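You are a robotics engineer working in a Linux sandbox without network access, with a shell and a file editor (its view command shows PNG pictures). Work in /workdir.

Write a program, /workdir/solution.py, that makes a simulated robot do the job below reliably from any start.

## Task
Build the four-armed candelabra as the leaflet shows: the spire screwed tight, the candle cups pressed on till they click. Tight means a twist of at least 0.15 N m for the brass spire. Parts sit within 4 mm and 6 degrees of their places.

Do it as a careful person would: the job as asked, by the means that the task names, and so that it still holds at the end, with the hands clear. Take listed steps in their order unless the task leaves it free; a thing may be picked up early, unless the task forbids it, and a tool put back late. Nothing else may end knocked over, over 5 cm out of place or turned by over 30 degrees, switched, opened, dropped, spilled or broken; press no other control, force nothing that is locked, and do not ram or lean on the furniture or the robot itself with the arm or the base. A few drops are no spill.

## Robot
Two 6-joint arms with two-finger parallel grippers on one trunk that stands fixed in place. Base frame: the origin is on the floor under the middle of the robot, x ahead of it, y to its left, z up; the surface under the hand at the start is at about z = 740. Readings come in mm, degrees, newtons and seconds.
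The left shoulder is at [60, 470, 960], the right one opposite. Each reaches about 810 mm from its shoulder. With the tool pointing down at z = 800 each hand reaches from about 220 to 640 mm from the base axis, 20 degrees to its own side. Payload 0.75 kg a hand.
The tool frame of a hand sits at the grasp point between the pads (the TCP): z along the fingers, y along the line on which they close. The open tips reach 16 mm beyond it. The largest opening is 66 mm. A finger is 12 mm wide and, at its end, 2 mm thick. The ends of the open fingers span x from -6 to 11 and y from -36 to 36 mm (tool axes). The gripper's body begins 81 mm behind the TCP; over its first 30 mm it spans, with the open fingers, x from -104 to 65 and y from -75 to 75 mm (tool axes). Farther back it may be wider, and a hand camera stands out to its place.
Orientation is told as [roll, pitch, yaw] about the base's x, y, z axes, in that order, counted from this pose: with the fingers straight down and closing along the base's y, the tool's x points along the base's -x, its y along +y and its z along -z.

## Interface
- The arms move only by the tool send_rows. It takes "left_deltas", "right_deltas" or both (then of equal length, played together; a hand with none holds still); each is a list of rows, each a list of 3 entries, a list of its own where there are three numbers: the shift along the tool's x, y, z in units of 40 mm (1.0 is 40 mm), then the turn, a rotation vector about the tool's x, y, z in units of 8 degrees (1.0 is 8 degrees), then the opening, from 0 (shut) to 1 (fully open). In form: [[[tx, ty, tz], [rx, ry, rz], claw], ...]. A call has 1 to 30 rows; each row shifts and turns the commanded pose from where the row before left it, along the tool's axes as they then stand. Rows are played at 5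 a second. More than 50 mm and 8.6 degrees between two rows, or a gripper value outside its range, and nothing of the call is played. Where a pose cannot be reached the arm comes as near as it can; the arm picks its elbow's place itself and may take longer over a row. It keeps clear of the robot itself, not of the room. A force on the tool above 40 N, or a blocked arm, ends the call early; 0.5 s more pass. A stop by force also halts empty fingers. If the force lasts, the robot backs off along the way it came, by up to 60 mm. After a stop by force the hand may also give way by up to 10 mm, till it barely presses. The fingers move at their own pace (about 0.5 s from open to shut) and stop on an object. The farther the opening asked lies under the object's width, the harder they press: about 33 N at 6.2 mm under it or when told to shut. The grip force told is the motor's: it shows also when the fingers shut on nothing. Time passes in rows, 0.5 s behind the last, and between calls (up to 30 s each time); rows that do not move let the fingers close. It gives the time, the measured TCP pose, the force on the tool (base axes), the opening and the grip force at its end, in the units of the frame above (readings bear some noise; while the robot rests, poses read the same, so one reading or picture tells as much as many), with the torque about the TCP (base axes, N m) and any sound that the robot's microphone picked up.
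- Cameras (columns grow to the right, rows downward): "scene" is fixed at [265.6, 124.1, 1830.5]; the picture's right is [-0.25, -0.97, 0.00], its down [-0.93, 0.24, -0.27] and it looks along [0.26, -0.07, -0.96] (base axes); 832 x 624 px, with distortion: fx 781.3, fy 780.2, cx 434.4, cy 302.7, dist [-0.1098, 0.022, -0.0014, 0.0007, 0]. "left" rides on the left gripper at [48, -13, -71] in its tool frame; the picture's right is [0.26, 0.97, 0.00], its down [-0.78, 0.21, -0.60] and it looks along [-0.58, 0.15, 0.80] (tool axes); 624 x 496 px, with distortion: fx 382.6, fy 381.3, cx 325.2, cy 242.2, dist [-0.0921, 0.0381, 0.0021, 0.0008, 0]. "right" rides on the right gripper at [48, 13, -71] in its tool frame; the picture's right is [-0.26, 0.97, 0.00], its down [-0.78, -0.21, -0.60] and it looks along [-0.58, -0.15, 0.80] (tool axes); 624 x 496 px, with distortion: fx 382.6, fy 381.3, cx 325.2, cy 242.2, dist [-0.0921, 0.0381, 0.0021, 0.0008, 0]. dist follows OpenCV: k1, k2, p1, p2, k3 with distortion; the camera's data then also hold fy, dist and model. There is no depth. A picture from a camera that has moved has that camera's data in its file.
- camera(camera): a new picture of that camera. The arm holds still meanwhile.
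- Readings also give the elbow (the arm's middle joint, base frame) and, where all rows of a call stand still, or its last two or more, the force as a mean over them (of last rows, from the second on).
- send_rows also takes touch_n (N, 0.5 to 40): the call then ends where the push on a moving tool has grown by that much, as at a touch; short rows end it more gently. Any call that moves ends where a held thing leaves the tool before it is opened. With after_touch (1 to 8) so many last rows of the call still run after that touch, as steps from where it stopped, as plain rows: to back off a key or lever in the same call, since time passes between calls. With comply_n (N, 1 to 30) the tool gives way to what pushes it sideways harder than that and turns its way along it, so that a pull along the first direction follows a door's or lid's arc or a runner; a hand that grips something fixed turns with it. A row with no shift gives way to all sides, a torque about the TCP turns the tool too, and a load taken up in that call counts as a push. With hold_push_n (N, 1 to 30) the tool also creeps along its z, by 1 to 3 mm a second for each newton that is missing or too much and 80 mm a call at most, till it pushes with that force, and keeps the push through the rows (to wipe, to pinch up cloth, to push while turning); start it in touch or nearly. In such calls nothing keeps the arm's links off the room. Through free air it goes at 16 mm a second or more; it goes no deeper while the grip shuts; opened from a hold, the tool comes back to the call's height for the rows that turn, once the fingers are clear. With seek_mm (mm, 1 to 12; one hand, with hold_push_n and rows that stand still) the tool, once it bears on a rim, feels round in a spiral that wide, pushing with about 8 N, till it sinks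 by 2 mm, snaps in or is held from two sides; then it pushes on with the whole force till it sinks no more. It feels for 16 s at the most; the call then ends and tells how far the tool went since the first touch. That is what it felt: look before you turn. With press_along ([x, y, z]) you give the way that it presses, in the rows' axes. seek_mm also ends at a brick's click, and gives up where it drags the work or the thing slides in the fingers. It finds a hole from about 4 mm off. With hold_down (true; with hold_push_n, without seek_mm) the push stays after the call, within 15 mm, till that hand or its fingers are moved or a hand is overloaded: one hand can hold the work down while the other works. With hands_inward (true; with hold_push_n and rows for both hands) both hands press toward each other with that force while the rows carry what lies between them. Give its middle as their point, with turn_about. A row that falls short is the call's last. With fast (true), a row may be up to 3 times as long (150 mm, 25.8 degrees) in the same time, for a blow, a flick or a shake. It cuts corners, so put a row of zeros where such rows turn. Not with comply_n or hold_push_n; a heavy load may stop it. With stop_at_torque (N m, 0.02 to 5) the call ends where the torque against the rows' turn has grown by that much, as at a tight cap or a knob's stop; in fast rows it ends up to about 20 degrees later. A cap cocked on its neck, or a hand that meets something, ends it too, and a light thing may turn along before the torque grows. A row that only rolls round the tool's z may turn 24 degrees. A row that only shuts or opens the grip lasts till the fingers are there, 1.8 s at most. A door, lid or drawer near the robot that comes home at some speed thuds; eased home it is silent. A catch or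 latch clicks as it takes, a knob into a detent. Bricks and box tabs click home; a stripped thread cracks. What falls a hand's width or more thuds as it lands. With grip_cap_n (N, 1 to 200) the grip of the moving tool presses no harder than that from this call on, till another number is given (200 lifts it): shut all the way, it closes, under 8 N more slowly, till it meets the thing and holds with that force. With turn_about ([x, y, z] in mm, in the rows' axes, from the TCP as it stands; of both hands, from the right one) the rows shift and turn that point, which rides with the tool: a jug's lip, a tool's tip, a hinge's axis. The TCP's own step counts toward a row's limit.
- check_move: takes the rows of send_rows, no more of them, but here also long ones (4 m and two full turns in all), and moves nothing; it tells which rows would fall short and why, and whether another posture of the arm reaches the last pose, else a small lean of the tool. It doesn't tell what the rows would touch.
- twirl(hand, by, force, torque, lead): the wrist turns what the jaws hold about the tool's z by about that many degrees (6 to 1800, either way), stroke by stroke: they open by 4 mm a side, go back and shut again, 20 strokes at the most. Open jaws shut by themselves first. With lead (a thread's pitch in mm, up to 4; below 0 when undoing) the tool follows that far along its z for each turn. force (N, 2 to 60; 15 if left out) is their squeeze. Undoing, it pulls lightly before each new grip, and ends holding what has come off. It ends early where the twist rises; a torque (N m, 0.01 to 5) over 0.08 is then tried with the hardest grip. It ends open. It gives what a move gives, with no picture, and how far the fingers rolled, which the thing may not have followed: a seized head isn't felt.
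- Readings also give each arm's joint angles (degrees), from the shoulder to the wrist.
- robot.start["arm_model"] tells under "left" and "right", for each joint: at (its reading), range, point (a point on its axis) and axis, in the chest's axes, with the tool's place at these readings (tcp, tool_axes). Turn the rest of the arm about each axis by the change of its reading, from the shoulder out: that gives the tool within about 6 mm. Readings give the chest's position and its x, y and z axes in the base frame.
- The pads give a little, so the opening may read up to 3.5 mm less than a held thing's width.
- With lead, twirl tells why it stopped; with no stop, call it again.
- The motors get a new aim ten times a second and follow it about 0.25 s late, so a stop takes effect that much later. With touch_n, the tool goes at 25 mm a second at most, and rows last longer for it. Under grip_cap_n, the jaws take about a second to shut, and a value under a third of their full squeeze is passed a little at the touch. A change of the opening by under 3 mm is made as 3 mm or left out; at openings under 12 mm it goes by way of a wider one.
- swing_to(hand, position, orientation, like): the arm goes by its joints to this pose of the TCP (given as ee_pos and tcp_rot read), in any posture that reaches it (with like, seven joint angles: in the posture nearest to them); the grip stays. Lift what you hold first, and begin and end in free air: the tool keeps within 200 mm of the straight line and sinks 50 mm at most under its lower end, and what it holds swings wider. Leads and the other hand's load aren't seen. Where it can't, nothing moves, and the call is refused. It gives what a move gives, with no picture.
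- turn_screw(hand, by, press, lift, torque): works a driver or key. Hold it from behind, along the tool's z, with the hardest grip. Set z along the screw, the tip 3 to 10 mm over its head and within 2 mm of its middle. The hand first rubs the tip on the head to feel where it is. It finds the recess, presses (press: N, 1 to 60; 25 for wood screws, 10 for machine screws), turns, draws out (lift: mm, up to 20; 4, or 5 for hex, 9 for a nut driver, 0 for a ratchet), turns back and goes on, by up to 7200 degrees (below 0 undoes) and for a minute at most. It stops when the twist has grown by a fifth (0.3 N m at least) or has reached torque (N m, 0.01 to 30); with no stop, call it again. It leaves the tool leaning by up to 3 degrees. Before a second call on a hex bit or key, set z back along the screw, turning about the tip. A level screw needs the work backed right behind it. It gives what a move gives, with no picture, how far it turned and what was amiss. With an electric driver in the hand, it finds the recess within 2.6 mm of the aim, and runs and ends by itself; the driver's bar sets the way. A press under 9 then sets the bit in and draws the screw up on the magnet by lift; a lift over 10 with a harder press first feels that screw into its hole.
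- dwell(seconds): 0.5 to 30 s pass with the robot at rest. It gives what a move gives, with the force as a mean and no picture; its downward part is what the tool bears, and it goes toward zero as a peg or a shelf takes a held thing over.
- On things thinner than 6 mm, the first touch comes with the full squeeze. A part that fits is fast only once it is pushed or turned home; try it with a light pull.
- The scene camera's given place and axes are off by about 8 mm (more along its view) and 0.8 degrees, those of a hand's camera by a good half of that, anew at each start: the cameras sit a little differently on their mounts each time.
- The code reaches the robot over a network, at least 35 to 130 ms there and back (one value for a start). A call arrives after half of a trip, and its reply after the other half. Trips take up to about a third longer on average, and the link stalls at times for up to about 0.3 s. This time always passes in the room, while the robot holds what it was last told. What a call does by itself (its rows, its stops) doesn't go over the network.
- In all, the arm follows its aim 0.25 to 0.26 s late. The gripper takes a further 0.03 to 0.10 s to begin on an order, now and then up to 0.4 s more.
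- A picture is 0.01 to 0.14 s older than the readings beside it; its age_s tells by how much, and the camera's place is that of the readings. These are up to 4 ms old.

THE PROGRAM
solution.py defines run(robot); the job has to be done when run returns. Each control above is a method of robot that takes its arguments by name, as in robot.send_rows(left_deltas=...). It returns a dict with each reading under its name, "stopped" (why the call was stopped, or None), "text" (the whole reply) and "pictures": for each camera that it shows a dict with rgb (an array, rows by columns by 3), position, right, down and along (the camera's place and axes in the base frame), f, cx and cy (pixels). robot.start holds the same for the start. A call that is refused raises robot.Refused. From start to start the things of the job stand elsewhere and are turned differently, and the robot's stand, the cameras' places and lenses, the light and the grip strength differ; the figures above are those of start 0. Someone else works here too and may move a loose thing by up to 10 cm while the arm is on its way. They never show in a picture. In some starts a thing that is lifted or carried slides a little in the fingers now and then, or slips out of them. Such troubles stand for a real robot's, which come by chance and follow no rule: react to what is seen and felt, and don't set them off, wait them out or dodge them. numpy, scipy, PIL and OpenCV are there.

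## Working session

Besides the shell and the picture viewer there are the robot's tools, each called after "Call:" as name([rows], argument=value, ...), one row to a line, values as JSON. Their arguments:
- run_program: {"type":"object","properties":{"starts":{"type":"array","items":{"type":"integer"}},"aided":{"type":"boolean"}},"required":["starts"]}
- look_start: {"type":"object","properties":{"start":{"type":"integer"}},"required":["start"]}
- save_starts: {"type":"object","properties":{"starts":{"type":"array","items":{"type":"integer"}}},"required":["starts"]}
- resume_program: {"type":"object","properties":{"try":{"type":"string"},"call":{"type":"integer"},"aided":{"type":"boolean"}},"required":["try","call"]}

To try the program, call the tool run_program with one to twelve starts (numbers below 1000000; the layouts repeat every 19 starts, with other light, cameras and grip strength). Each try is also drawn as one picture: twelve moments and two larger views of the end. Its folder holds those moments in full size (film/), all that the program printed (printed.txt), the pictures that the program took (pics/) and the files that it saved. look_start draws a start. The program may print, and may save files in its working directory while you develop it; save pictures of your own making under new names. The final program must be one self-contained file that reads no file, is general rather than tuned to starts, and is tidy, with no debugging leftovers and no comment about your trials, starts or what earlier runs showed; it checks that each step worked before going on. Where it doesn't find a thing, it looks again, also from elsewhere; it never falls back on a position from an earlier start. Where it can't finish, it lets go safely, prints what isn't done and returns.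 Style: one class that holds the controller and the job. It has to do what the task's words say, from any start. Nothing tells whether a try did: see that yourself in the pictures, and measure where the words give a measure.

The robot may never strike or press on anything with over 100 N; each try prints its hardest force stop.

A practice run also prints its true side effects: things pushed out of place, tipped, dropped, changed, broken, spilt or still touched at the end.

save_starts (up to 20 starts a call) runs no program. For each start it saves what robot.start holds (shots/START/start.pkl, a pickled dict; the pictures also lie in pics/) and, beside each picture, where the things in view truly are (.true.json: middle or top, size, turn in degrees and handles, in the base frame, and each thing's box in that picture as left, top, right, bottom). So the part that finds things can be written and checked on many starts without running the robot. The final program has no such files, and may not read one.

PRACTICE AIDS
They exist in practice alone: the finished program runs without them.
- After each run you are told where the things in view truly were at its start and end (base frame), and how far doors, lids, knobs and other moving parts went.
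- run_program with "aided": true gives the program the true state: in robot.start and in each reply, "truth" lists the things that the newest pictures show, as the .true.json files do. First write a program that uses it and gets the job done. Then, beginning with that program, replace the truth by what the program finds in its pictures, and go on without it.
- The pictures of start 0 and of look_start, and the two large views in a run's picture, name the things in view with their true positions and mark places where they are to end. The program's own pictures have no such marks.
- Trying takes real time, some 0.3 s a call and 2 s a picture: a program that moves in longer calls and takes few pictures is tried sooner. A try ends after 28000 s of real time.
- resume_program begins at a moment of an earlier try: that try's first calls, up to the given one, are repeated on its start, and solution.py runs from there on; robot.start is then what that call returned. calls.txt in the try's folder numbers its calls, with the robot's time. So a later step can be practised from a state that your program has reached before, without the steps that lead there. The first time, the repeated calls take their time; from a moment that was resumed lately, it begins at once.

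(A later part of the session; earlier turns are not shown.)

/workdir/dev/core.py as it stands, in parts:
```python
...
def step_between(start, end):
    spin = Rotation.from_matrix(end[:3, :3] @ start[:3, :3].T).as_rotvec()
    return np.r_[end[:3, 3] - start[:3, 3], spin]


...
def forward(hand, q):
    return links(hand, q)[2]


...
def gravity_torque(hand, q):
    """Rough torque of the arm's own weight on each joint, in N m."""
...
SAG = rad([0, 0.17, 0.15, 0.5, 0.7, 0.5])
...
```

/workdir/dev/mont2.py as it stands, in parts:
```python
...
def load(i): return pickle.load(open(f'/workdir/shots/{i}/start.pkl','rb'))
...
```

```bash
cd /workdir; cat src/b_cam.py; cat src/m_ctl.py; cat dev/mk.sh dev/harness.py; cat dev/exp2.py
```

```text
# ---------------------------------------------------------------- cameras and calibration


def project(view, points):
    """Pixels and depths of points in the base frame."""
    local = (points - view.pose[:3, 3]) @ view.pose[:3, :3]
    depth = local[..., 2]
    x, y = (np.clip(local[..., i] / np.maximum(depth, 1.0), -1.5, 1.5) for i in (0, 1))
    k1, k2, p1, p2, k3 = view.dist
    r2 = x * x + y * y
    gain = 1 + r2 * (k1 + r2 * (k2 + r2 * k3))
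    u = x * gain + 2 * p1 * x * y + p2 * (r2 + 2 * x * x)
    v = y * gain + 2 * p2 * x * y + p1 * (r2 + 2 * y * y)
    return np.stack([u * view.lens[0, 0] + view.lens[0, 2], v * view.lens[1, 1] + view.lens[1, 2]], -1), depth


def undistort(view, pixels):
    pixels = np.asarray(pixels, float).reshape(-1, 1, 2)
    return cv2.undistortPointsIter(pixels, view.lens, view.dist, None, None, (3, 30, 1e-9))[:, 0]


def told_camera_pose(picture):
    return facing(np.array(picture["along"]), np.array(picture["right"]), picture["position"])


def keypoints(view):
    grey = cv2.cvtColor(view.rgb, cv2.COLOR_RGB2GRAY)
    marks, codes = cv2.SIFT_create(1500, contrastThreshold=0.012).detectAndCompute(grey, None)
    pixels = np.array([m.pt for m in marks]) - 0.25
    return pixels, undistort(view, pixels), np.sqrt(codes / codes.sum(1, keepdims=True))


def feature_tracks(views):
    """Marks seen in several views: view index, track index and ideal image point of each sighting."""
    marks = [keypoints(v) for v in views]
    first = np.cumsum([0] + [len(m[0]) for m in marks])
    pairs = []
    for i, (pixels_a, rays_a, codes_a) in enumerate(marks):
        for j, (pixels_b, rays_b, codes_b) in enumerate(marks[:i]):
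            likeness = codes_a @ codes_b.T
            a, b = np.arange(len(codes_a)), likeness.argmax(1)
            mutual, best = likeness.argmax(0)[b] == a, likeness[a, b]
            likeness[a, b] = 0
            keep = mutual & (1 - best < 0.6 * (1 - likeness.max(1))) & (norm(pixels_a - pixels_b[b]) > 3)
            a, b = a[keep], b[keep]
            if len(a) < 16:
                continue
            _, fits = cv2.findEssentialMat(rays_a[a], rays_b[b], np.eye(3), cv2.RANSAC, 0.999, 0.002)
            if fits is not None and fits.sum() >= 14:
                pairs.append(np.c_[a + first[i], b + first[j]][fits[:, 0] > 0])
    pairs = np.concatenate(pairs)
    graph = sparse.coo_matrix((np.ones(len(pairs)), pairs.T), (first[-1],) * 2)
    track = sparse.csgraph.connected_components(graph, directed=False)[1]
    view = np.repeat(np.arange(len(views)), np.diff(first))
    sightings = np.bincount(track)
    distinct = np.bincount(np.unique(np.c_[track, view], axis=0)[:, 0])
    keep = ((sightings >= 2) & (sightings == distinct))[track]
    rays = np.concatenate([m[1] for m in marks])
    return view[keep], np.unique(track[keep], return_inverse=True)[1], rays[keep]


def adjust_bundle(views, cameras_at, spread):
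    """Finds the errors (of this prior spread) under which cameras_at(errors) makes the views agree.

    Returns the errors, their covariance, the marks' places and each view's count of sightings."""
    view, track, rays = feature_tracks(views)
    count, size, focal = len(views), len(spread), np.array([v.lens[0, 0] for v in views])[view]
    errors, jitter = np.zeros(size), np.zeros((count, 6))
    prior = 1 / np.r_[spread, np.tile(np.r_[[0.25] * 3, rad([0.05] * 3)], count)] ** 2
    poses = cameras_at(errors)
    sight = unit(np.einsum("nij,nj->ni", poses[view, :3, :3], np.c_[rays, np.ones(len(rays))]))
    across = np.eye(3) - sight[:, :, None] * sight[:, None]
    normal, pull = np.tile(1e-3 * np.eye(3), (track.max() + 1, 1, 1)), np.tile([0.65, 0, 0.78], (track.max() + 1, 1))
    np.add.at(normal, track, across)
    np.add.at(pull, track, np.einsum("nij,nj->ni", across, poses[view, :3, 3]))
    places = np.linalg.solve(normal, pull[..., None])[..., 0]
    rows = np.arange(len(view) + 1)
    for sweep in range(36):
        bare = cameras_at(errors)
        if sweep % 6 == 0:
            lever = np.column_stack([np.ravel([step_between(a, b) for a, b in zip(bare, cameras_at(errors + e))])
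                                     for e in 1e-5 * np.eye(size)]) / 1e-5
            lever = np.hstack([lever, np.eye(6 * count)])
        poses = np.array([nudged(p, j) for p, j in zip(bare, jitter)])[view]
        offset = places[track] - poses[:, :3, 3]
        local = np.einsum("nji,nj->ni", poses[:, :3, :3], offset)
        depth = np.maximum(local[:, 2:], 30)
        miss = (local[:, :2] / depth - rays) * focal[:, None]
        weight = 1 / (0.35 * np.sqrt(1 + (norm(miss) / max(0.5, 30 * 0.8**sweep)) ** 2))
        slope = np.concatenate([np.tile(np.eye(2), (len(view), 1, 1)), -(local[:, :2] / depth)[..., None]], 2)
        by_place = slope @ np.swapaxes(poses[:, :3, :3], 1, 2) * (focal * weight / depth[:, 0])[:, None, None]
        by_camera = np.concatenate([-by_place, np.cross(by_place, offset[:, None])], 2)
        miss_weighted = (miss * weight[:, None]).ravel()
        cam = sparse.bsr_matrix((by_camera, view, rows), (2 * len(view), 6 * count)).tocsr()
        mark = sparse.bsr_matrix((by_place, track, rows), (2 * len(view), places.size)).tocsr()
        normal = np.tile(2e-4 * np.eye(3), (len(places), 1, 1))
        np.add.at(normal, track, np.swapaxes(by_place, 1, 2) @ by_place)
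        loose = sparse.bsr_matrix((np.linalg.inv(normal), np.arange(len(places)), np.arange(len(places) + 1)))
        tie, mark_pull = cam.T @ mark, mark.T @ miss_weighted
        stiffness = lever.T @ (cam.T @ cam - tie @ loose @ tie.T).toarray() @ lever + np.diag(prior)
        pull = lever.T @ (cam.T @ miss_weighted - tie @ (loose @ mark_pull)) + prior * np.r_[errors, jitter.ravel()]
        step = -np.linalg.solve(stiffness, pull)
        errors, jitter = errors + step[:size], jitter + step[size:].reshape(-1, 6)
        places = places - (loose @ (mark_pull + tie.T @ (lever @ step))).reshape(-1, 3)
    good = norm(miss) < 1
    sure = np.bincount(track[good], minlength=len(places)) >= 3
    return SimpleNamespace(errors=errors, covariance=np.linalg.inv(stiffness)[:size, :size], marks=places[sure],
                           sightings=np.bincount(view[good], minlength=count), jitter=jitter)


# ---------------------------------------------------------------- the controller and the job

PARK = rad([0, -20, 100, 0, 80, 0])
SURVEY = rad([[21, -6, 103, 10, 92, 12], [-16, -18, 131, 78, 62, 68], [-8, 9, 90, 64, 40, 105],
              [10, 42, 39, 42, 84, 101], [43, 23, 74, 23, 40, 59], [35, 43, 29, -21, 81, -92],
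              [44, 32, 49, -44, 104, -92], [76, 18, 84, -64, 77, -117], [65, 0, 114, -74, 86, -46]])
# Per arm: joint offsets, wrist backlash, then the camera's shift and turn on its mount.
ARM_SPREAD = np.r_[rad([2, 1.5, 1.5, 3, 2, 2, 0.15, 0.15]), [5.0] * 3, rad([0.4] * 3)]
SCENE_SPREAD = np.r_[[12.0] * 3, rad([1.0] * 3)]
# A joint rests off its command by sag (per N m of load) and, against its motion, by friction.
SAG = rad([0, 0.17, 0.15, 0.5, 0.7, 0.5])
FRICTION, LOAD_FRICTION = rad([0.26, 0.10, 0.13, 0.08, 0.08, 0.15]), rad([0, 0.096, 0.096, 0, 0, 0])


class Trouble(Exception):
    """A step did not work out."""


class CandelabraBuilder:
    """Controls the two arms and builds the candelabra."""

    def __init__(self, robot):
        self.robot, self.reply = robot, robot.start
        self.arms = {}
        for hand in HANDS:
            q = read_joints(self.reply, hand)
            mount = invert(read_pose(self.reply, hand)) @ told_camera_pose(robot.start["pictures"][hand])
            self.arms[hand] = SimpleNamespace(
                q=q, command=q - SAG * gravity_torque(hand, q), mount=mount, errors=np.zeros(len(ARM_SPREAD)),
                lag=np.zeros((2, 6)), usual_lag=np.zeros((2, 6)), opening=OPEN, held=None, grip=None)
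        self.scene_errors = np.zeros(6)
        self.setup()

    # ------------------------------------------------------------ readings

    def call(self, control, **arguments):
        self.reply = getattr(self.robot, control)(**arguments)
        for hand, arm in self.arms.items():
            arm.q = read_joints(self.reply, hand)
        return self.reply

    def joint_error(self, hand, q, errors=None):
        """By how much the links lie off the motors' angles q."""
        errors = self.arms[hand].errors if errors is None else errors
        play = np.tanh(gravity_torque(hand, q) / 0.05) * np.r_[0, 0, 0, errors[6:8], 0]
        return errors[:6] + play

    def joints(self, hand):
        return self.arms[hand].q + self.joint_error(hand, self.arms[hand].q)

    def tool(self, hand):
        return forward(hand, self.joints(hand))

    def mount(self, hand, errors=None):
        arm = self.arms[hand]
        return nudged(arm.mount, (arm.errors if errors is None else errors)[8:])

    def gap(self, hand):
        return self.reply[hand + "_finger_gap"]

    def snap(self, camera):
        """A new picture with its calibrated camera."""
        picture = self.robot.camera(camera=camera)["pictures"][camera]
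        lens = np.array([[picture["f"], 0, picture["cx"]], [0, picture["fy"], picture["cy"]], [0, 0, 1.0]])
        view = SimpleNamespace(camera=camera, rgb=picture["rgb"], lens=lens, dist=np.array(picture["dist"], float),
                               told=told_camera_pose(picture), motors={h: self.arms[h].q for h in HANDS},
                               gaps={h: self.gap(h) for h in HANDS}, maps=None)
        return self.locate(view)

    def locate(self, view):
        view.joints = {h: q + self.joint_error(h, q) for h, q in view.motors.items()}
        view.tools = {h: forward(h, q) for h, q in view.joints.items()}
        view.pose = (nudged(view.told, self.scene_errors) if view.camera == "scene"
                     else view.tools[view.camera] @ self.mount(view.camera))
        return view

    # ------------------------------------------------------------ motion

    def rest_error(self, hand, q, rising):
        """Where joints come to rest, from their command, after rising or falling to q."""
        torque, lag = gravity_torque(hand, q), self.arms[hand].lag
        friction = FRICTION + LOAD_FRICTION * np.abs(torque)
        return SAG * torque + np.where(rising, lag[1] - friction, lag[0] + friction)

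    def rows_to(self, hand, commands):
        """Rows that take the commanded pose through these joint commands."""
        arm, rows = self.arms[hand], []
        for goal in commands:
            start, whole = arm.command, step_between(forward(hand, arm.command), forward(hand, goal))
            pieces = int(max(norm(whole[:3]) / 46, norm(whole[3:]) / rad(8.2))) + 1
            poses = forward(hand, np.linspace(start, goal, pieces + 1))
            for a, b in zip(poses, poses[1:]):
                step = step_between(np.eye(4), invert(a) @ b)
                rows.append([(step[:3] / 40).tolist(), (step[3:] / rad(8)).tolist(), arm.opening / OPEN])
            arm.command = goal
        return rows

    def play(self, hand, rows, **options):
        """Plays rows. After a stop the command is taken anew from where the arm stands."""
        arm = self.arms[hand]
        for first in range(0, len(rows), 30):
            stopped = self.call("send_rows", **{hand + "_deltas": rows[first:first + 30]}, **options)["stopped"]
            if stopped:
                arm.command = arm.q - SAG * gravity_torque(hand, arm.q)
                return stopped
        return None

    def follow(self, hand, path, free=True, **options):
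        """Takes the links through these joint angles, each joint led by its friction."""
        arm = self.arms[hand]
        path = np.atleast_2d(path)
        path = path - self.joint_error(hand, path)
        at, error, commands = arm.q, arm.q - arm.command, []
        driven, rising = np.zeros(6, bool), np.zeros(6, bool)
        far = np.abs(path - arm.q).max(0) > rad(6)
        arm.lag = np.where(far, arm.usual_lag, arm.lag)
        for q in path:
            moves = np.abs(q - at) > rad([0.015, 0.015, 0.02, 0.05, 0.04, 0.12])
            rising, driven = np.where(moves, q > at, rising), driven | moves
            error, at = np.where(driven, self.rest_error(hand, q, rising), error), np.where(moves, q, at)
            commands.append(at - error)
        stopped = self.play(hand, self.rows_to(hand, commands), **options)
        if free and not stopped:
            surprise = np.where(driven, np.clip(arm.q - at, -rad(0.8), rad(0.8)), 0)
            side = (rising.astype(int), np.arange(6))
            arm.lag[side] += surprise
            arm.usual_lag[side] += 0.3 * far * (arm.lag[side] - arm.usual_lag[side])
        return stopped

    def solve(self, hand, tool):
        return inverse(hand, tool, np.sign(self.arms[hand].q[4]))

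    def glide(self, hand, goal, pace=12.0, free=True, **options):
        """Moves the tool along a straight line, by pace mm a row."""
        start = self.tool(hand)
        step = step_between(start, goal)
        count = int(max(norm(step[:3]) / pace, norm(step[3:]) / rad(5))) + 1
        path = self.solve(hand, np.array([nudged(start, step * i / count) for i in range(1, count + 1)]))
        if not np.isfinite(path).all() or np.abs(np.diff(path, axis=0, prepend=[self.joints(hand)])).max() > 0.6:
            raise Trouble("a straight move is out of reach")
        return self.follow(hand, path, free, **options)

    def settle(self, hand, goal, within=0.4, tries=6):
        """Corrects the tool till it is that near to the goal; returns how near it came."""
        for attempt in range(tries + 1):
            step = step_between(self.tool(hand), goal)
            miss = max(norm(step[:3]), 40 * norm(step[3:]))
            if miss < within or attempt == tries or self.glide(hand, goal):
                return miss

    def sweep(self, hand, corners):
        """Goes by the joints through these postures, easing in and out."""
        route = np.vstack([self.joints(hand), corners])
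        fine = np.concatenate([np.linspace(a, b, 40, endpoint=False) for a, b in zip(route, route[1:])] + [route[-1:]])
        poses = forward(hand, fine)
        steps = np.array([step_between(a, b) for a, b in zip(poses, poses[1:])])
        cost = np.max([norm(steps[:, :3]) / 42, norm(steps[:, 3:]) / rad(7.8),
                       np.abs(np.diff(fine, axis=0)).max(1) / rad(9)], 0)
        along = np.r_[0, np.cumsum(cost + 1e-9)]
        ease = min(0.45, along[-1] / 3)
        marks = np.r_[np.linspace(ease, along[-1] - ease, int(along[-1] - 2 * ease) + 2), along[-1]]
        return self.follow(hand, np.column_stack([np.interp(marks, along, fine[:, j]) for j in range(6)]))

    # ------------------------------------------------------------ calibration

    def calibrate(self, views):
        """Finds the joints' offsets and the cameras' true places from marks that the views share."""
        size = len(ARM_SPREAD)
        share = {"left": slice(0, size), "right": slice(size, 2 * size), "scene": slice(2 * size, None)}

        def camera_at(view, errors):
            if view.camera == "scene":
                return nudged(view.told, errors)
            hand, q = view.camera, view.motors[view.camera]
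            return forward(hand, q + self.joint_error(hand, q, errors)) @ self.mount(hand, errors)

        result = adjust_bundle(views, lambda errors: np.array([camera_at(v, errors[share[v.camera]]) for v in views]),
                               np.r_[ARM_SPREAD, ARM_SPREAD, SCENE_SPREAD])
        for hand in HANDS:
            self.arms[hand].errors = result.errors[share[hand]]
        self.scene_errors = result.errors[share["scene"]]
        for view in views:
            self.locate(view)
        return result
#!/bin/bash
cd /workdir; cat src/[a-y]_*.py > dev/core.py
if [ -n "$1" ]; then cat dev/core.py dev/harness.py "$@" > solution.py; else cat dev/core.py src/z_run.py > solution.py; fi
python3 -m py_compile solution.py


import pickle, time, os, traceback
np.set_printoptions(precision=2, suppress=True, linewidth=200)
class Dev(CandelabraBuilder):
    def __init__(self, robot):
        self.all_views=[]; self.calls=[]; self.t0=time.time(); self.ncall=0
        super().__init__(robot)
    def call(self, control, **a):
        r=super().call(control, **a); self.ncall+=1
        self.calls.append((control,{k:v for k,v in a.items() if 'deltas' not in k},{k:v for k,v in r.items() if k not in('pictures','text','truth')},{h:(x.q,x.command) for h,x in self.arms.items()}))
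        if r['stopped']: print('   STOP',control,r['stopped'])
        if 'sound' in r['text'] or 'hear' in r['text']: print('   SOUND',[l for l in r['text'].split('\n') if 'sound' in l or 'hear' in l])
        return r
    def snap(self, camera):
        v=super().snap(camera); v.n=len(self.all_views); v.ncall=self.ncall; self.all_views.append(v); return v
    def dump(self, name='log.pkl'):
        for v in self.all_views: v.maps=None
        pickle.dump(dict(start=self.robot.start,views=self.all_views,calls=self.calls,arms=self.arms,scene=self.scene_errors),open(name,'wb'))
Dev.setup=lambda self: None
def run(robot):
    b=Dev(robot); rng=np.random.default_rng(0); h='left'; arm=b.arms[h]
    try:
        b.sweep('right',[PARK])
        T=shift(330,60,1000)@turn(2,-.7)@turn(1,np.pi-.6)
        q0=inverse(h,T,1); b.sweep(h,[q0]); tq=gravity_torque(h,q0); f=(FRICTION+LOAD_FRICTION*abs(tq))+rad([0,0,0,.05,.05,.1]); sag=SAG*tq
        print(np.degrees(q0),np.degrees(f))
        D=rad(1.)
        allj=np.ones(6); wr=np.array([0,0,0,1,1,1.])
        prof={'fast':(allj,[-(f+D*.6),f]),'decel':(allj,[-(f+D*.7),f-D*.5,f-D*.15,f]),'slow':(allj,[-(f+D*.7),-(f+D*.7),f-D*.6,f-D*.4,f-D*.2,f]),
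          'fastcentre':(allj,[-(f+D*.6),f,f,f*0]),
          'dither':(allj,[(-1)**k*(f*a+rad(.4)*(a-.6)) for k,a in enumerate([1.6,1.45,1.3,1.15,1.,.85,.7])]+[f*0]),
          'wfast':(wr,[-(f+D*.6),f]),'wdecel':(wr,[-(f+D*.7),f-D*.5,f-D*.15,f]),
          'wdither':(wr,[(-1)**k*(f*a+rad(.4)*(a-.6)) for k,a in enumerate([2,1.7,1.45,1.2,1.,.8,.6])]+[f*0]),
          'wdither4':(wr,[(-1)**k*(f*a+rad(.4)*(a-.6)) for k,a in enumerate([2,1.5,1.1,.7])]+[f*0]),
          'q1':(np.eye(6)[0],[-(f+D*.4),f]),'q1dith':(np.eye(6)[0],[(-1)**k*f*a for k,a in enumerate([2.2,1.8,1.5,1.25,1.,.8])]+[f*0]),
          'q3':(np.eye(6)[2],[-(f+D*.4),f])}
        for name,(m,P) in prof.items():
            E=[];t=b.reply['time_s']
            for i in range(10):
                q=np.where(m>0,q0+rad(.25)*rng.normal(size=6),arm.q)
                b.play(h,b.rows_to(h,[q-sag+p*m*[1,1,-1,1,1,1] for p in P])); E.append(np.degrees(arm.q-q))
            E=np.array(E); print(f'{name:10s}','sd',E.std(0),'mean',E.mean(0),'t %.1f'%((b.reply['time_s']-t)/10))
    finally: b.dump()
```

```bash
cd /workdir; cat runs/008_start3/printed.txt; cat > dev/an1.py <<'E'
import sys,pickle; sys.path.insert(0,'dev')
from core import *
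np.set_printoptions(precision=2, suppress=True, linewidth=200)
L=pickle.load(open('runs/008_start3/log.pkl','rb'))
h='left'
C=L['calls']
for i,c in enumerate(C[2:]):
    q,cmd=c[3][h]; sag=SAG*gravity_torque(h,q)
    st=step_between(forward(h,cmd+sag),forward(h,q))
    if i<10 or 50<=i<70 or i>=90: print(i,np.degrees(q-cmd-sag),'|',st[:3],np.degrees(st[3:]), c[2][h+'_wrist_force'])
E
python3 dev/an1.py
```

```text
[ 61.42   7.17  99.37 -17.75  42.34  31.16] [0.26 0.64 0.48 0.13 0.13 0.25]
fast       sd [0.07 0.07 0.12 0.16 0.16 0.18] mean [-0.02  0.26  0.05 -0.12  0.02  0.23] t 1.0
decel      sd [0.07 0.05 0.1  0.21 0.16 0.24] mean [-0.13  0.16  0.16 -0.03 -0.22  0.08] t 1.4
slow       sd [0.09 0.1  0.16 0.22 0.22 0.23] mean [-0.08  0.07  0.22  0.01 -0.13  0.15] t 1.8
fastcentre sd [0.11 0.09 0.12 0.17 0.1  0.27] mean [ 0.01  0.01  0.18  0.08 -0.05  0.22] t 1.4
dither     sd [0.06 0.08 0.08 0.16 0.18 0.22] mean [ 0.14  0.09  0.11 -0.1  -0.06  0.15] t 2.2
wfast      sd [0.01 0.03 0.03 0.22 0.08 0.17] mean [-0.01 -0.    0.02  0.16 -0.18 -0.13] t 1.0
wdecel     sd [0.02 0.03 0.03 0.16 0.14 0.13] mean [ 0.   -0.01  0.03  0.22 -0.16 -0.18] t 1.4
wdither    sd [0.02 0.01 0.06 0.16 0.14 0.11] mean [-0.   -0.01  0.11  0.06 -0.2  -0.14] t 2.2
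wdither4   sd [0.02 0.03 0.05 0.16 0.18 0.1 ] mean [-0.   -0.01  0.04  0.11 -0.25 -0.21] t 1.6
q1         sd [0.1  0.02 0.03 0.27 0.15 0.27] mean [-0.12 -0.    0.03  0.27 -0.25 -0.34] t 1.0
q1dith     sd [0.13 0.03 0.06 0.23 0.14 0.22] mean [-0.16 -0.01  0.08  0.37 -0.31 -0.44] t 2.0
q3         sd [0.01 0.03 0.16 0.3  0.13 0.37] mean [-0.   -0.    0.21  0.38 -0.08 -0.34] t 1.0
0 [-0.33 -0.43  0.45 -0.13  0.13 -0.13] | [1.41 4.05 0.47] [ 0.25 -0.09  0.22] [-3.2, 8.2, -1.4]
1 [-0.32 -0.52  0.72 -0.38 -0.18 -0.12] | [1.6  4.4  0.11] [ 0.24 -0.34  0.06] [-2.7, 8.6, -1.0]
2 [-0.31 -0.37  0.7  -0.22 -0.23  0.09] | [ 1.23  3.86 -1.08] [ 0.15 -0.08  0.25] [-1.4, 7.0, -1.7]
3 [-0.27 -0.39  0.34 -0.33  0.19 -0.11] | [1.69 3.66 0.96] [ 0.31 -0.27  0.14] [-4.5, 7.8, -2.6]
4 [-0.34 -0.3   0.39 -0.37  0.02 -0.02] | [2.3  3.66 0.1 ] [ 0.28 -0.27  0.22] [-2.1, 8.3, -2.0]
5 [-0.25 -0.41  0.57 -0.33 -0.36 -0.11] | [1.43 2.89 0.46] [ 0.02 -0.38 -0.03] [-1.2, 5.4, -1.5]
6 [-0.37 -0.4   0.46  0.15 -0.08 -0.37] | [1.3  3.37 0.27] [ 0.07 -0.01  0.09] [-4.3, 7.5, -3.3]
7 [-0.22 -0.34  0.55 -0.39 -0.23  0.2 ] | [ 1.31  2.98 -0.17] [ 0.07 -0.24  0.2 ] [-3.0, 7.3, -2.0]
8 [-0.15 -0.41  0.6  -0.19 -0.16  0.23] | [ 0.2   2.94 -0.21] [ 0.02 -0.05  0.23] [-4.6, 6.8, -1.0]
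9 [-0.21 -0.28  0.55 -0.36 -0.15  0.17] | [ 1.12  3.16 -0.81] [ 0.19 -0.17  0.21] [-1.8, 6.7, -1.6]
50 [-0.01  0.01  0.08  0.17 -0.36 -0.38] | [-0.21 -0.91 -0.11] [-0.16 -0.09 -0.37] [3.1, -3.2, 1.0]
51 [-0.02 -0.01  0.03 -0.37 -0.43 -0.07] | [ 1.17 -0.74  0.9 ] [-0.16 -0.5  -0.28] [2.8, -4.7, 1.5]
52 [ 0.01  0.03 -0.   -0.06 -0.15 -0.25] | [ 0.15 -0.47  0.09] [ 0.03 -0.19 -0.29] [0.9, -3.3, 0.1]
53 [-0.   -0.01 -0.01  0.24 -0.31 -0.41] | [-0.21 -1.13  0.55] [-0.23 -0.08 -0.35] [0.6, -1.6, -1.2]
54 [-0.03 -0.05  0.07  0.04 -0.37 -0.3 ] | [ 0.25 -0.73  0.53] [-0.2  -0.21 -0.32] [2.0, -3.3, 1.4]
55 [ 0.01  0.04 -0.03  0.4  -0.28 -0.63] | [-0.58 -1.37  0.04] [-0.15  0.01 -0.49] [1.9, -2.7, 0.1]
56 [-0.   -0.05  0.02  0.27 -0.41 -0.66] | [-0.31 -1.32  0.76] [-0.22 -0.18 -0.59] [1.2, -2.1, -0.6]
57 [ 0.01  0.03  0.01 -0.04 -0.24 -0.4 ] | [ 0.14 -0.7   0.11] [ 0.02 -0.25 -0.43] [1.0, -0.1, -0.2]
58 [-0.01  0.02 -0.   -0.06 -0.22 -0.26] | [ 0.36 -0.6   0.26] [-0.04 -0.22 -0.29] [0.7, -3.3, 1.3]
59 [-0.02 -0.05  0.04 -0.23 -0.28 -0.44] | [ 0.71 -0.36  0.78] [ 0.03 -0.46 -0.5 ] [0.7, -1.5, -0.1]
60 [ 0.01 -0.01 -0.   -0.16 -0.17 -0.23] | [ 0.37 -0.43  0.52] [ 0.01 -0.29 -0.3 ] [1.3, -1.1, 0.3]
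61 [-0.01  0.03  0.02 -0.1  -0.5  -0.33] | [ 0.65 -1.29  0.5 ] [-0.21 -0.37 -0.44] [2.6, -5.1, 0.3]
62 [ 0.03 -0.03  0.06 -0.12 -0.05 -0.27] | [-0.03  0.11 -0.05] [ 0.16 -0.2  -0.3 ] [0.0, -1.0, -0.6]
63 [-0.02 -0.02  0.02  0.11 -0.2  -0.54] | [-0.   -0.51  0.26] [ 0.01 -0.18 -0.46] [1.0, -2.8, -1.0]
64 [ 0.01 -0.02  0.09  0.19 -0.52 -0.57] | [-0.24 -1.39  0.31] [-0.23 -0.21 -0.58] [2.2, -2.5, 0.5]
65 [-0.01  0.03 -0.03 -0.03 -0.24 -0.33] | [ 0.36 -0.8   0.35] [-0.06 -0.23 -0.35] [2.5, -3.6, 1.0]
66 [ 0.01 -0.02  0.03  0.22 -0.3  -0.52] | [-0.37 -1.01  0.31] [-0.13 -0.11 -0.46] [1.9, -4.2, 0.5]
67 [-0.04  0.02  0.05  0.28 -0.44 -0.61] | [-0.09 -1.19  0.09] [-0.2  -0.12 -0.51] [1.9, -3.2, 0.1]
68 [ 0.02 -0.06  0.07  0.24 -0.22 -0.47] | [-0.67 -0.65  0.17] [-0.09 -0.04 -0.41] [1.6, -3.0, -0.1]
69 [ 0.    0.02  0.02  0.24 -0.28 -0.46] | [-0.35 -1.    0.02] [-0.13 -0.05 -0.4 ] [1.5, -4.3, -0.7]
90 [-0.42  0.03 -0.01  0.81 -0.27 -0.72] | [ 1.49  0.37 -0.27] [-0.29  0.33 -0.01] [1.7, -3.4, 0.6]
91 [-0.5  -0.01  0.09  0.19 -0.48 -0.26] | [3.31 1.08 0.09] [-0.33 -0.07  0.21] [4.3, -4.1, 0.9]
92 [-0.33 -0.02  0.04 -0.1  -0.29  0.08] | [2.64 0.87 0.42] [-0.23 -0.15  0.28] [3.3, -4.3, 2.5]
93 [-0.41  0.02 -0.   -0.   -0.05 -0.01] | [ 2.97  1.71 -0.11] [-0.02 -0.01  0.39] [1.8, -1.0, 0.3]
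94 [-0.25  0.05  0.04  0.61 -0.08 -0.7 ] | [ 0.48  0.51 -0.93] [ 0.02  0.27 -0.17] [0.4, -0.3, -0.1]
95 [-0.48  0.    0.01  0.25 -0.1  -0.1 ] | [ 2.97  1.69 -0.04] [-0.15  0.13  0.45] [0.0, -0.7, -0.1]
96 [-0.32 -0.03  0.03  0.1  -0.29 -0.3 ] | [2.24 0.62 0.53] [-0.19 -0.15  0.02] [3.4, -3.3, 1.1]
97 [-0.34 -0.01  0.08  0.21 -0.5  -0.41] | [2.25 0.24 0.3 ] [-0.32 -0.14 -0.05] [3.8, -5.7, 0.6]
98 [-0.25  0.03  0.03  0.5  -0.19 -0.67] | [ 0.86  0.26 -0.4 ] [-0.08  0.12 -0.19] [0.2, -0.9, -0.2]
99 [-0.55 -0.    0.02  0.24 -0.25 -0.31] | [3.62 1.65 0.17] [-0.19 -0.01  0.31] [2.4, -3.0, 1.9]
100 [-0.02  0.    0.07  0.22 -0.47 -0.3 ] | [-0.06 -1.2   0.2 ] [-0.33 -0.09 -0.27] [1.1, -4.0, 0.9]
101 [-0.28 -0.01  0.04 -0.11 -0.12 -0.  ] | [2.27 1.18 0.12] [-0.04 -0.13  0.22] [-0.2, -0.9, 0.0]
102 [-0.18  0.05  0.02  0.22 -0.33 -0.22] | [ 1.13 -0.24 -0.1 ] [-0.25 -0.   -0.  ] [0.0, 0.7, -0.2]
103 [-0.35 -0.06  0.06  0.33 -0.5  -0.37] | [2.13 0.14 0.84] [-0.45 -0.07  0.03] [1.0, -2.6, 0.8]
104 [-0.04  0.06  0.13  0.52 -0.33 -0.6 ] | [-0.73 -0.69 -1.06] [-0.12  0.15 -0.36] [1.1, -3.4, 0.1]
105 [-0.05 -0.    0.04  0.72 -0.14 -0.7 ] | [-0.99 -0.68 -0.29] [-0.15  0.26 -0.33] [-0.8, -0.4, -0.4]
106 [-0.33 -0.03  0.06  0.46 -0.28 -0.5 ] | [1.64 0.53 0.21] [-0.25  0.06  0.01] [1.5, -1.1, 1.3]
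107 [ 0.02  0.04  0.11  0.7  -0.32 -0.8 ] | [-1.43 -1.15 -0.8 ] [-0.17  0.19 -0.51] [0.3, -0.9, -0.3]
108 [-0.1   0.    0.25  0.52 -0.23 -0.51] | [-0.57  0.36 -1.47] [-0.03  0.23 -0.19] [0.5, -0.8, -0.2]
109 [-0.26 -0.    0.08  0.34 -0.57 -0.41] | [ 1.58 -0.43  0.43] [-0.44 -0.09 -0.07] [2.0, -2.4, 1.7]
110 [-0.01  0.03  0.94  0.52 -0.43 -0.71] | [-2.43  1.95 -6.21] [ 0.5   0.38 -0.48] [-2.7, 3.1, -3.2]
111 [ 0.01 -0.02  0.7   0.19 -0.11 -0.05] | [-1.71  2.08 -4.71] [ 0.44  0.41 -0.01] [-3.6, 5.7, -2.5]
112 [-0.   -0.    0.76  0.19 -0.21 -0.03] | [-1.66  2.07 -5.05] [ 0.4   0.42 -0.  ] [-2.1, 4.3, -3.4]
113 [-0.01 -0.03  0.76  1.   -0.13 -1.01] | [-3.17  1.6  -5.27] [ 0.45  0.63 -0.53] [-2.7, 3.1, -3.0]
114 [-0.01 -0.02  0.44  0.59 -0.06 -0.27] | [-1.86  0.98 -3.04] [ 0.15  0.54 -0.05] [-2.5, 2.0, -1.9]
115 [-0.01  0.01  0.81  0.39 -0.23 -0.14] | [-2.02  2.06 -5.57] [ 0.4   0.55 -0.03] [-2.6, 3.1, -3.4]
116 [ 0.01 -0.03  0.72  0.08 -0.06 -0.01] | [-1.58  2.42 -4.83] [0.52 0.37 0.  ] [-2.7, 3.8, -2.5]
117 [-0.01 -0.    0.58  0.36  0.03 -0.47] | [-1.73  1.94 -4.28] [ 0.54  0.36 -0.24] [-2.6, 2.8, -2.9]
118 [ 0.01  0.04  0.38  0.78  0.02 -0.83] | [-2.28  0.63 -3.27] [ 0.32  0.44 -0.44] [-1.5, 3.5, -1.8]
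119 [-0.01 -0.07  0.78  0.04 -0.12  0.09] | [-1.47  2.65 -4.75] [0.47 0.37 0.08] [-1.5, 3.5, -1.6]
```

```bash
cd /workdir; ls runs/004_start6/pics | grep png | tr '\n' ' '; ls runs/006_start6 runs/006_start6/pics | head -20; cat dev/sheet.py; python3 - <<'E'
import json
d=json.load(open('shots/6/pics/000_scene.true.json')) if __import__('os').path.exists('shots/6/pics/000_scene.true.json') else None
import glob; print(glob.glob('shots/6/*')+glob.glob('shots/6/*/*'))
E
```

```text
000_left.png 000_right.png 000_scene.png 003_scene.png 006_left.png 010_left.png 013_left.png 018_left.png 022_left.png 027_left.png 032_left.png 037_left.png 041_left.png 046_left.png 051_left.png 056_left.png 062_right.png 065_right.png 070_right.png 074_scene.png runs/006_start6:
calls.txt
film
film.png
log.pkl
pics
printed.txt
servo.pkl
sfm.pkl
solution.py

runs/006_start6/pics:
000_left.json
000_left.png
000_right.json
000_right.png
000_scene.json
000_scene.png
142_left.json
142_left.png
import sys,glob,cv2,numpy as np,os
# sheet.py out cols scale files...
def sheet(out,cols,sc,files,gamma=.75):
    g=[]
    for f in files:
        x=cv2.imread(f) if isinstance(f,str) else f
        x=np.ascontiguousarray((255*(x/255.)**gamma).astype(np.uint8))
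        x=cv2.resize(x,None,fx=sc,fy=sc,interpolation=cv2.INTER_AREA if sc<1 else cv2.INTER_CUBIC)
        if isinstance(f,str): cv2.putText(x,os.path.basename(f)[:-4],(4,16),0,.5,(0,255,255),1)
        g.append(x)
    H=max(x.shape[0] for x in g);W=max(x.shape[1] for x in g)
    g=[np.pad(x,((0,H-x.shape[0]),(0,W-x.shape[1]),(0,0))) for x in g]
    while len(g)%cols: g.append(np.zeros_like(g[0]))
    cv2.imwrite(out,np.vstack([np.hstack(g[i:i+cols]) for i in range(0,len(g),cols)]))
if __name__=='__main__': sheet(sys.argv[1],int(sys.argv[2]),float(sys.argv[3]),sys.argv[4:])
['shots/6/start.pkl', 'shots/6/pics', 'shots/6/pics/000_scene.png', 'shots/6/pics/000_left.json', 'shots/6/pics/000_left.png', 'shots/6/pics/000_scene.json', 'shots/6/pics/000_scene.true.json', 'shots/6/pics/000_right.true.json', 'shots/6/pics/000_right.png', 'shots/6/pics/000_left.true.json', 'shots/6/pics/000_right.json']
```

View /workdir/start0/pics/000_scene.png

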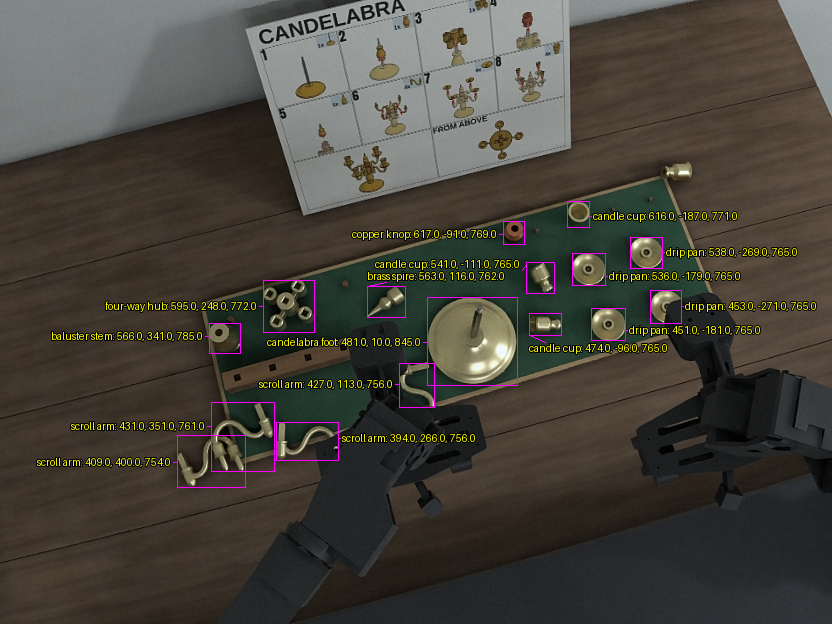

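```bash
cd /workdir; python3 dev/sheet.py view/a.png 3 1 runs/004_start6/pics/{006,010,013,018,022,027}_left.png; python3 dev/sheet.py view/b.png 3 1 runs/004_start6/pics/{032,037,041,046,051,056}_left.png; cat shots/6/pics/000_scene.true.json | head -c 1200
```

```text
{"time_s": 0.0, "things": [{"name": "candelabra foot", "centre": [424.0, 62.0, 845.0], "size": [126.0, 126.0, 185.0], "yaw": 154.0, "tilt": 0, "foot_top_z": [752.0, 937.0], "box": [401, 345, 485, 410]}, {"name": "baluster stem", "centre": [515.0, 433.0, 758.0], "size": [38.0, 38.0, 66.0], "yaw": 178.0, "tilt": 98, "foot_top_z": [727.0, 789.0], "box": [153, 395, 204, 434]}, {"name": "four-way hub", "centre": [606.0, 231.0, 772.0], "size": [77.0, 77.0, 40.0], "yaw": -45.0, "tilt": 0, "foot_top_z": [752.0, 792.0], "box": [267, 286, 317, 336]}, {"name": "copper knop", "centre": [546.0, -13.0, 769.0], "size": [29.0, 29.0, 34.0], "yaw": 136.0, "tilt": 0, "foot_top_z": [752.0, 786.0], "box": [450, 280, 469, 304]}, {"name": "scroll arm", "centre": [439.0, 333.0, 760.0], "size": [90.0, 19.0, 68.0], "yaw": 172.0, "tilt": 83, "foot_top_z": [744.0, 775.0], "box": [238, 408, 282, 474]}, {"name": "drip pan", "centre": [451.0, -194.0, 765.0], "size": [48.0, 48.0, 10.0], "yaw": -90.0, "tilt": 0, "foot_top_z": [760.0, 770.0], "box": [580, 294, 611, 324]}, {"name": "scroll arm", "centre": [483.0, 271.0, 794.0], "size": [90.0, 19.0, 68.0], "yaw": -180.0, "tilt": 3, "foot_top_z": [758.0, 830.0], "box"
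```

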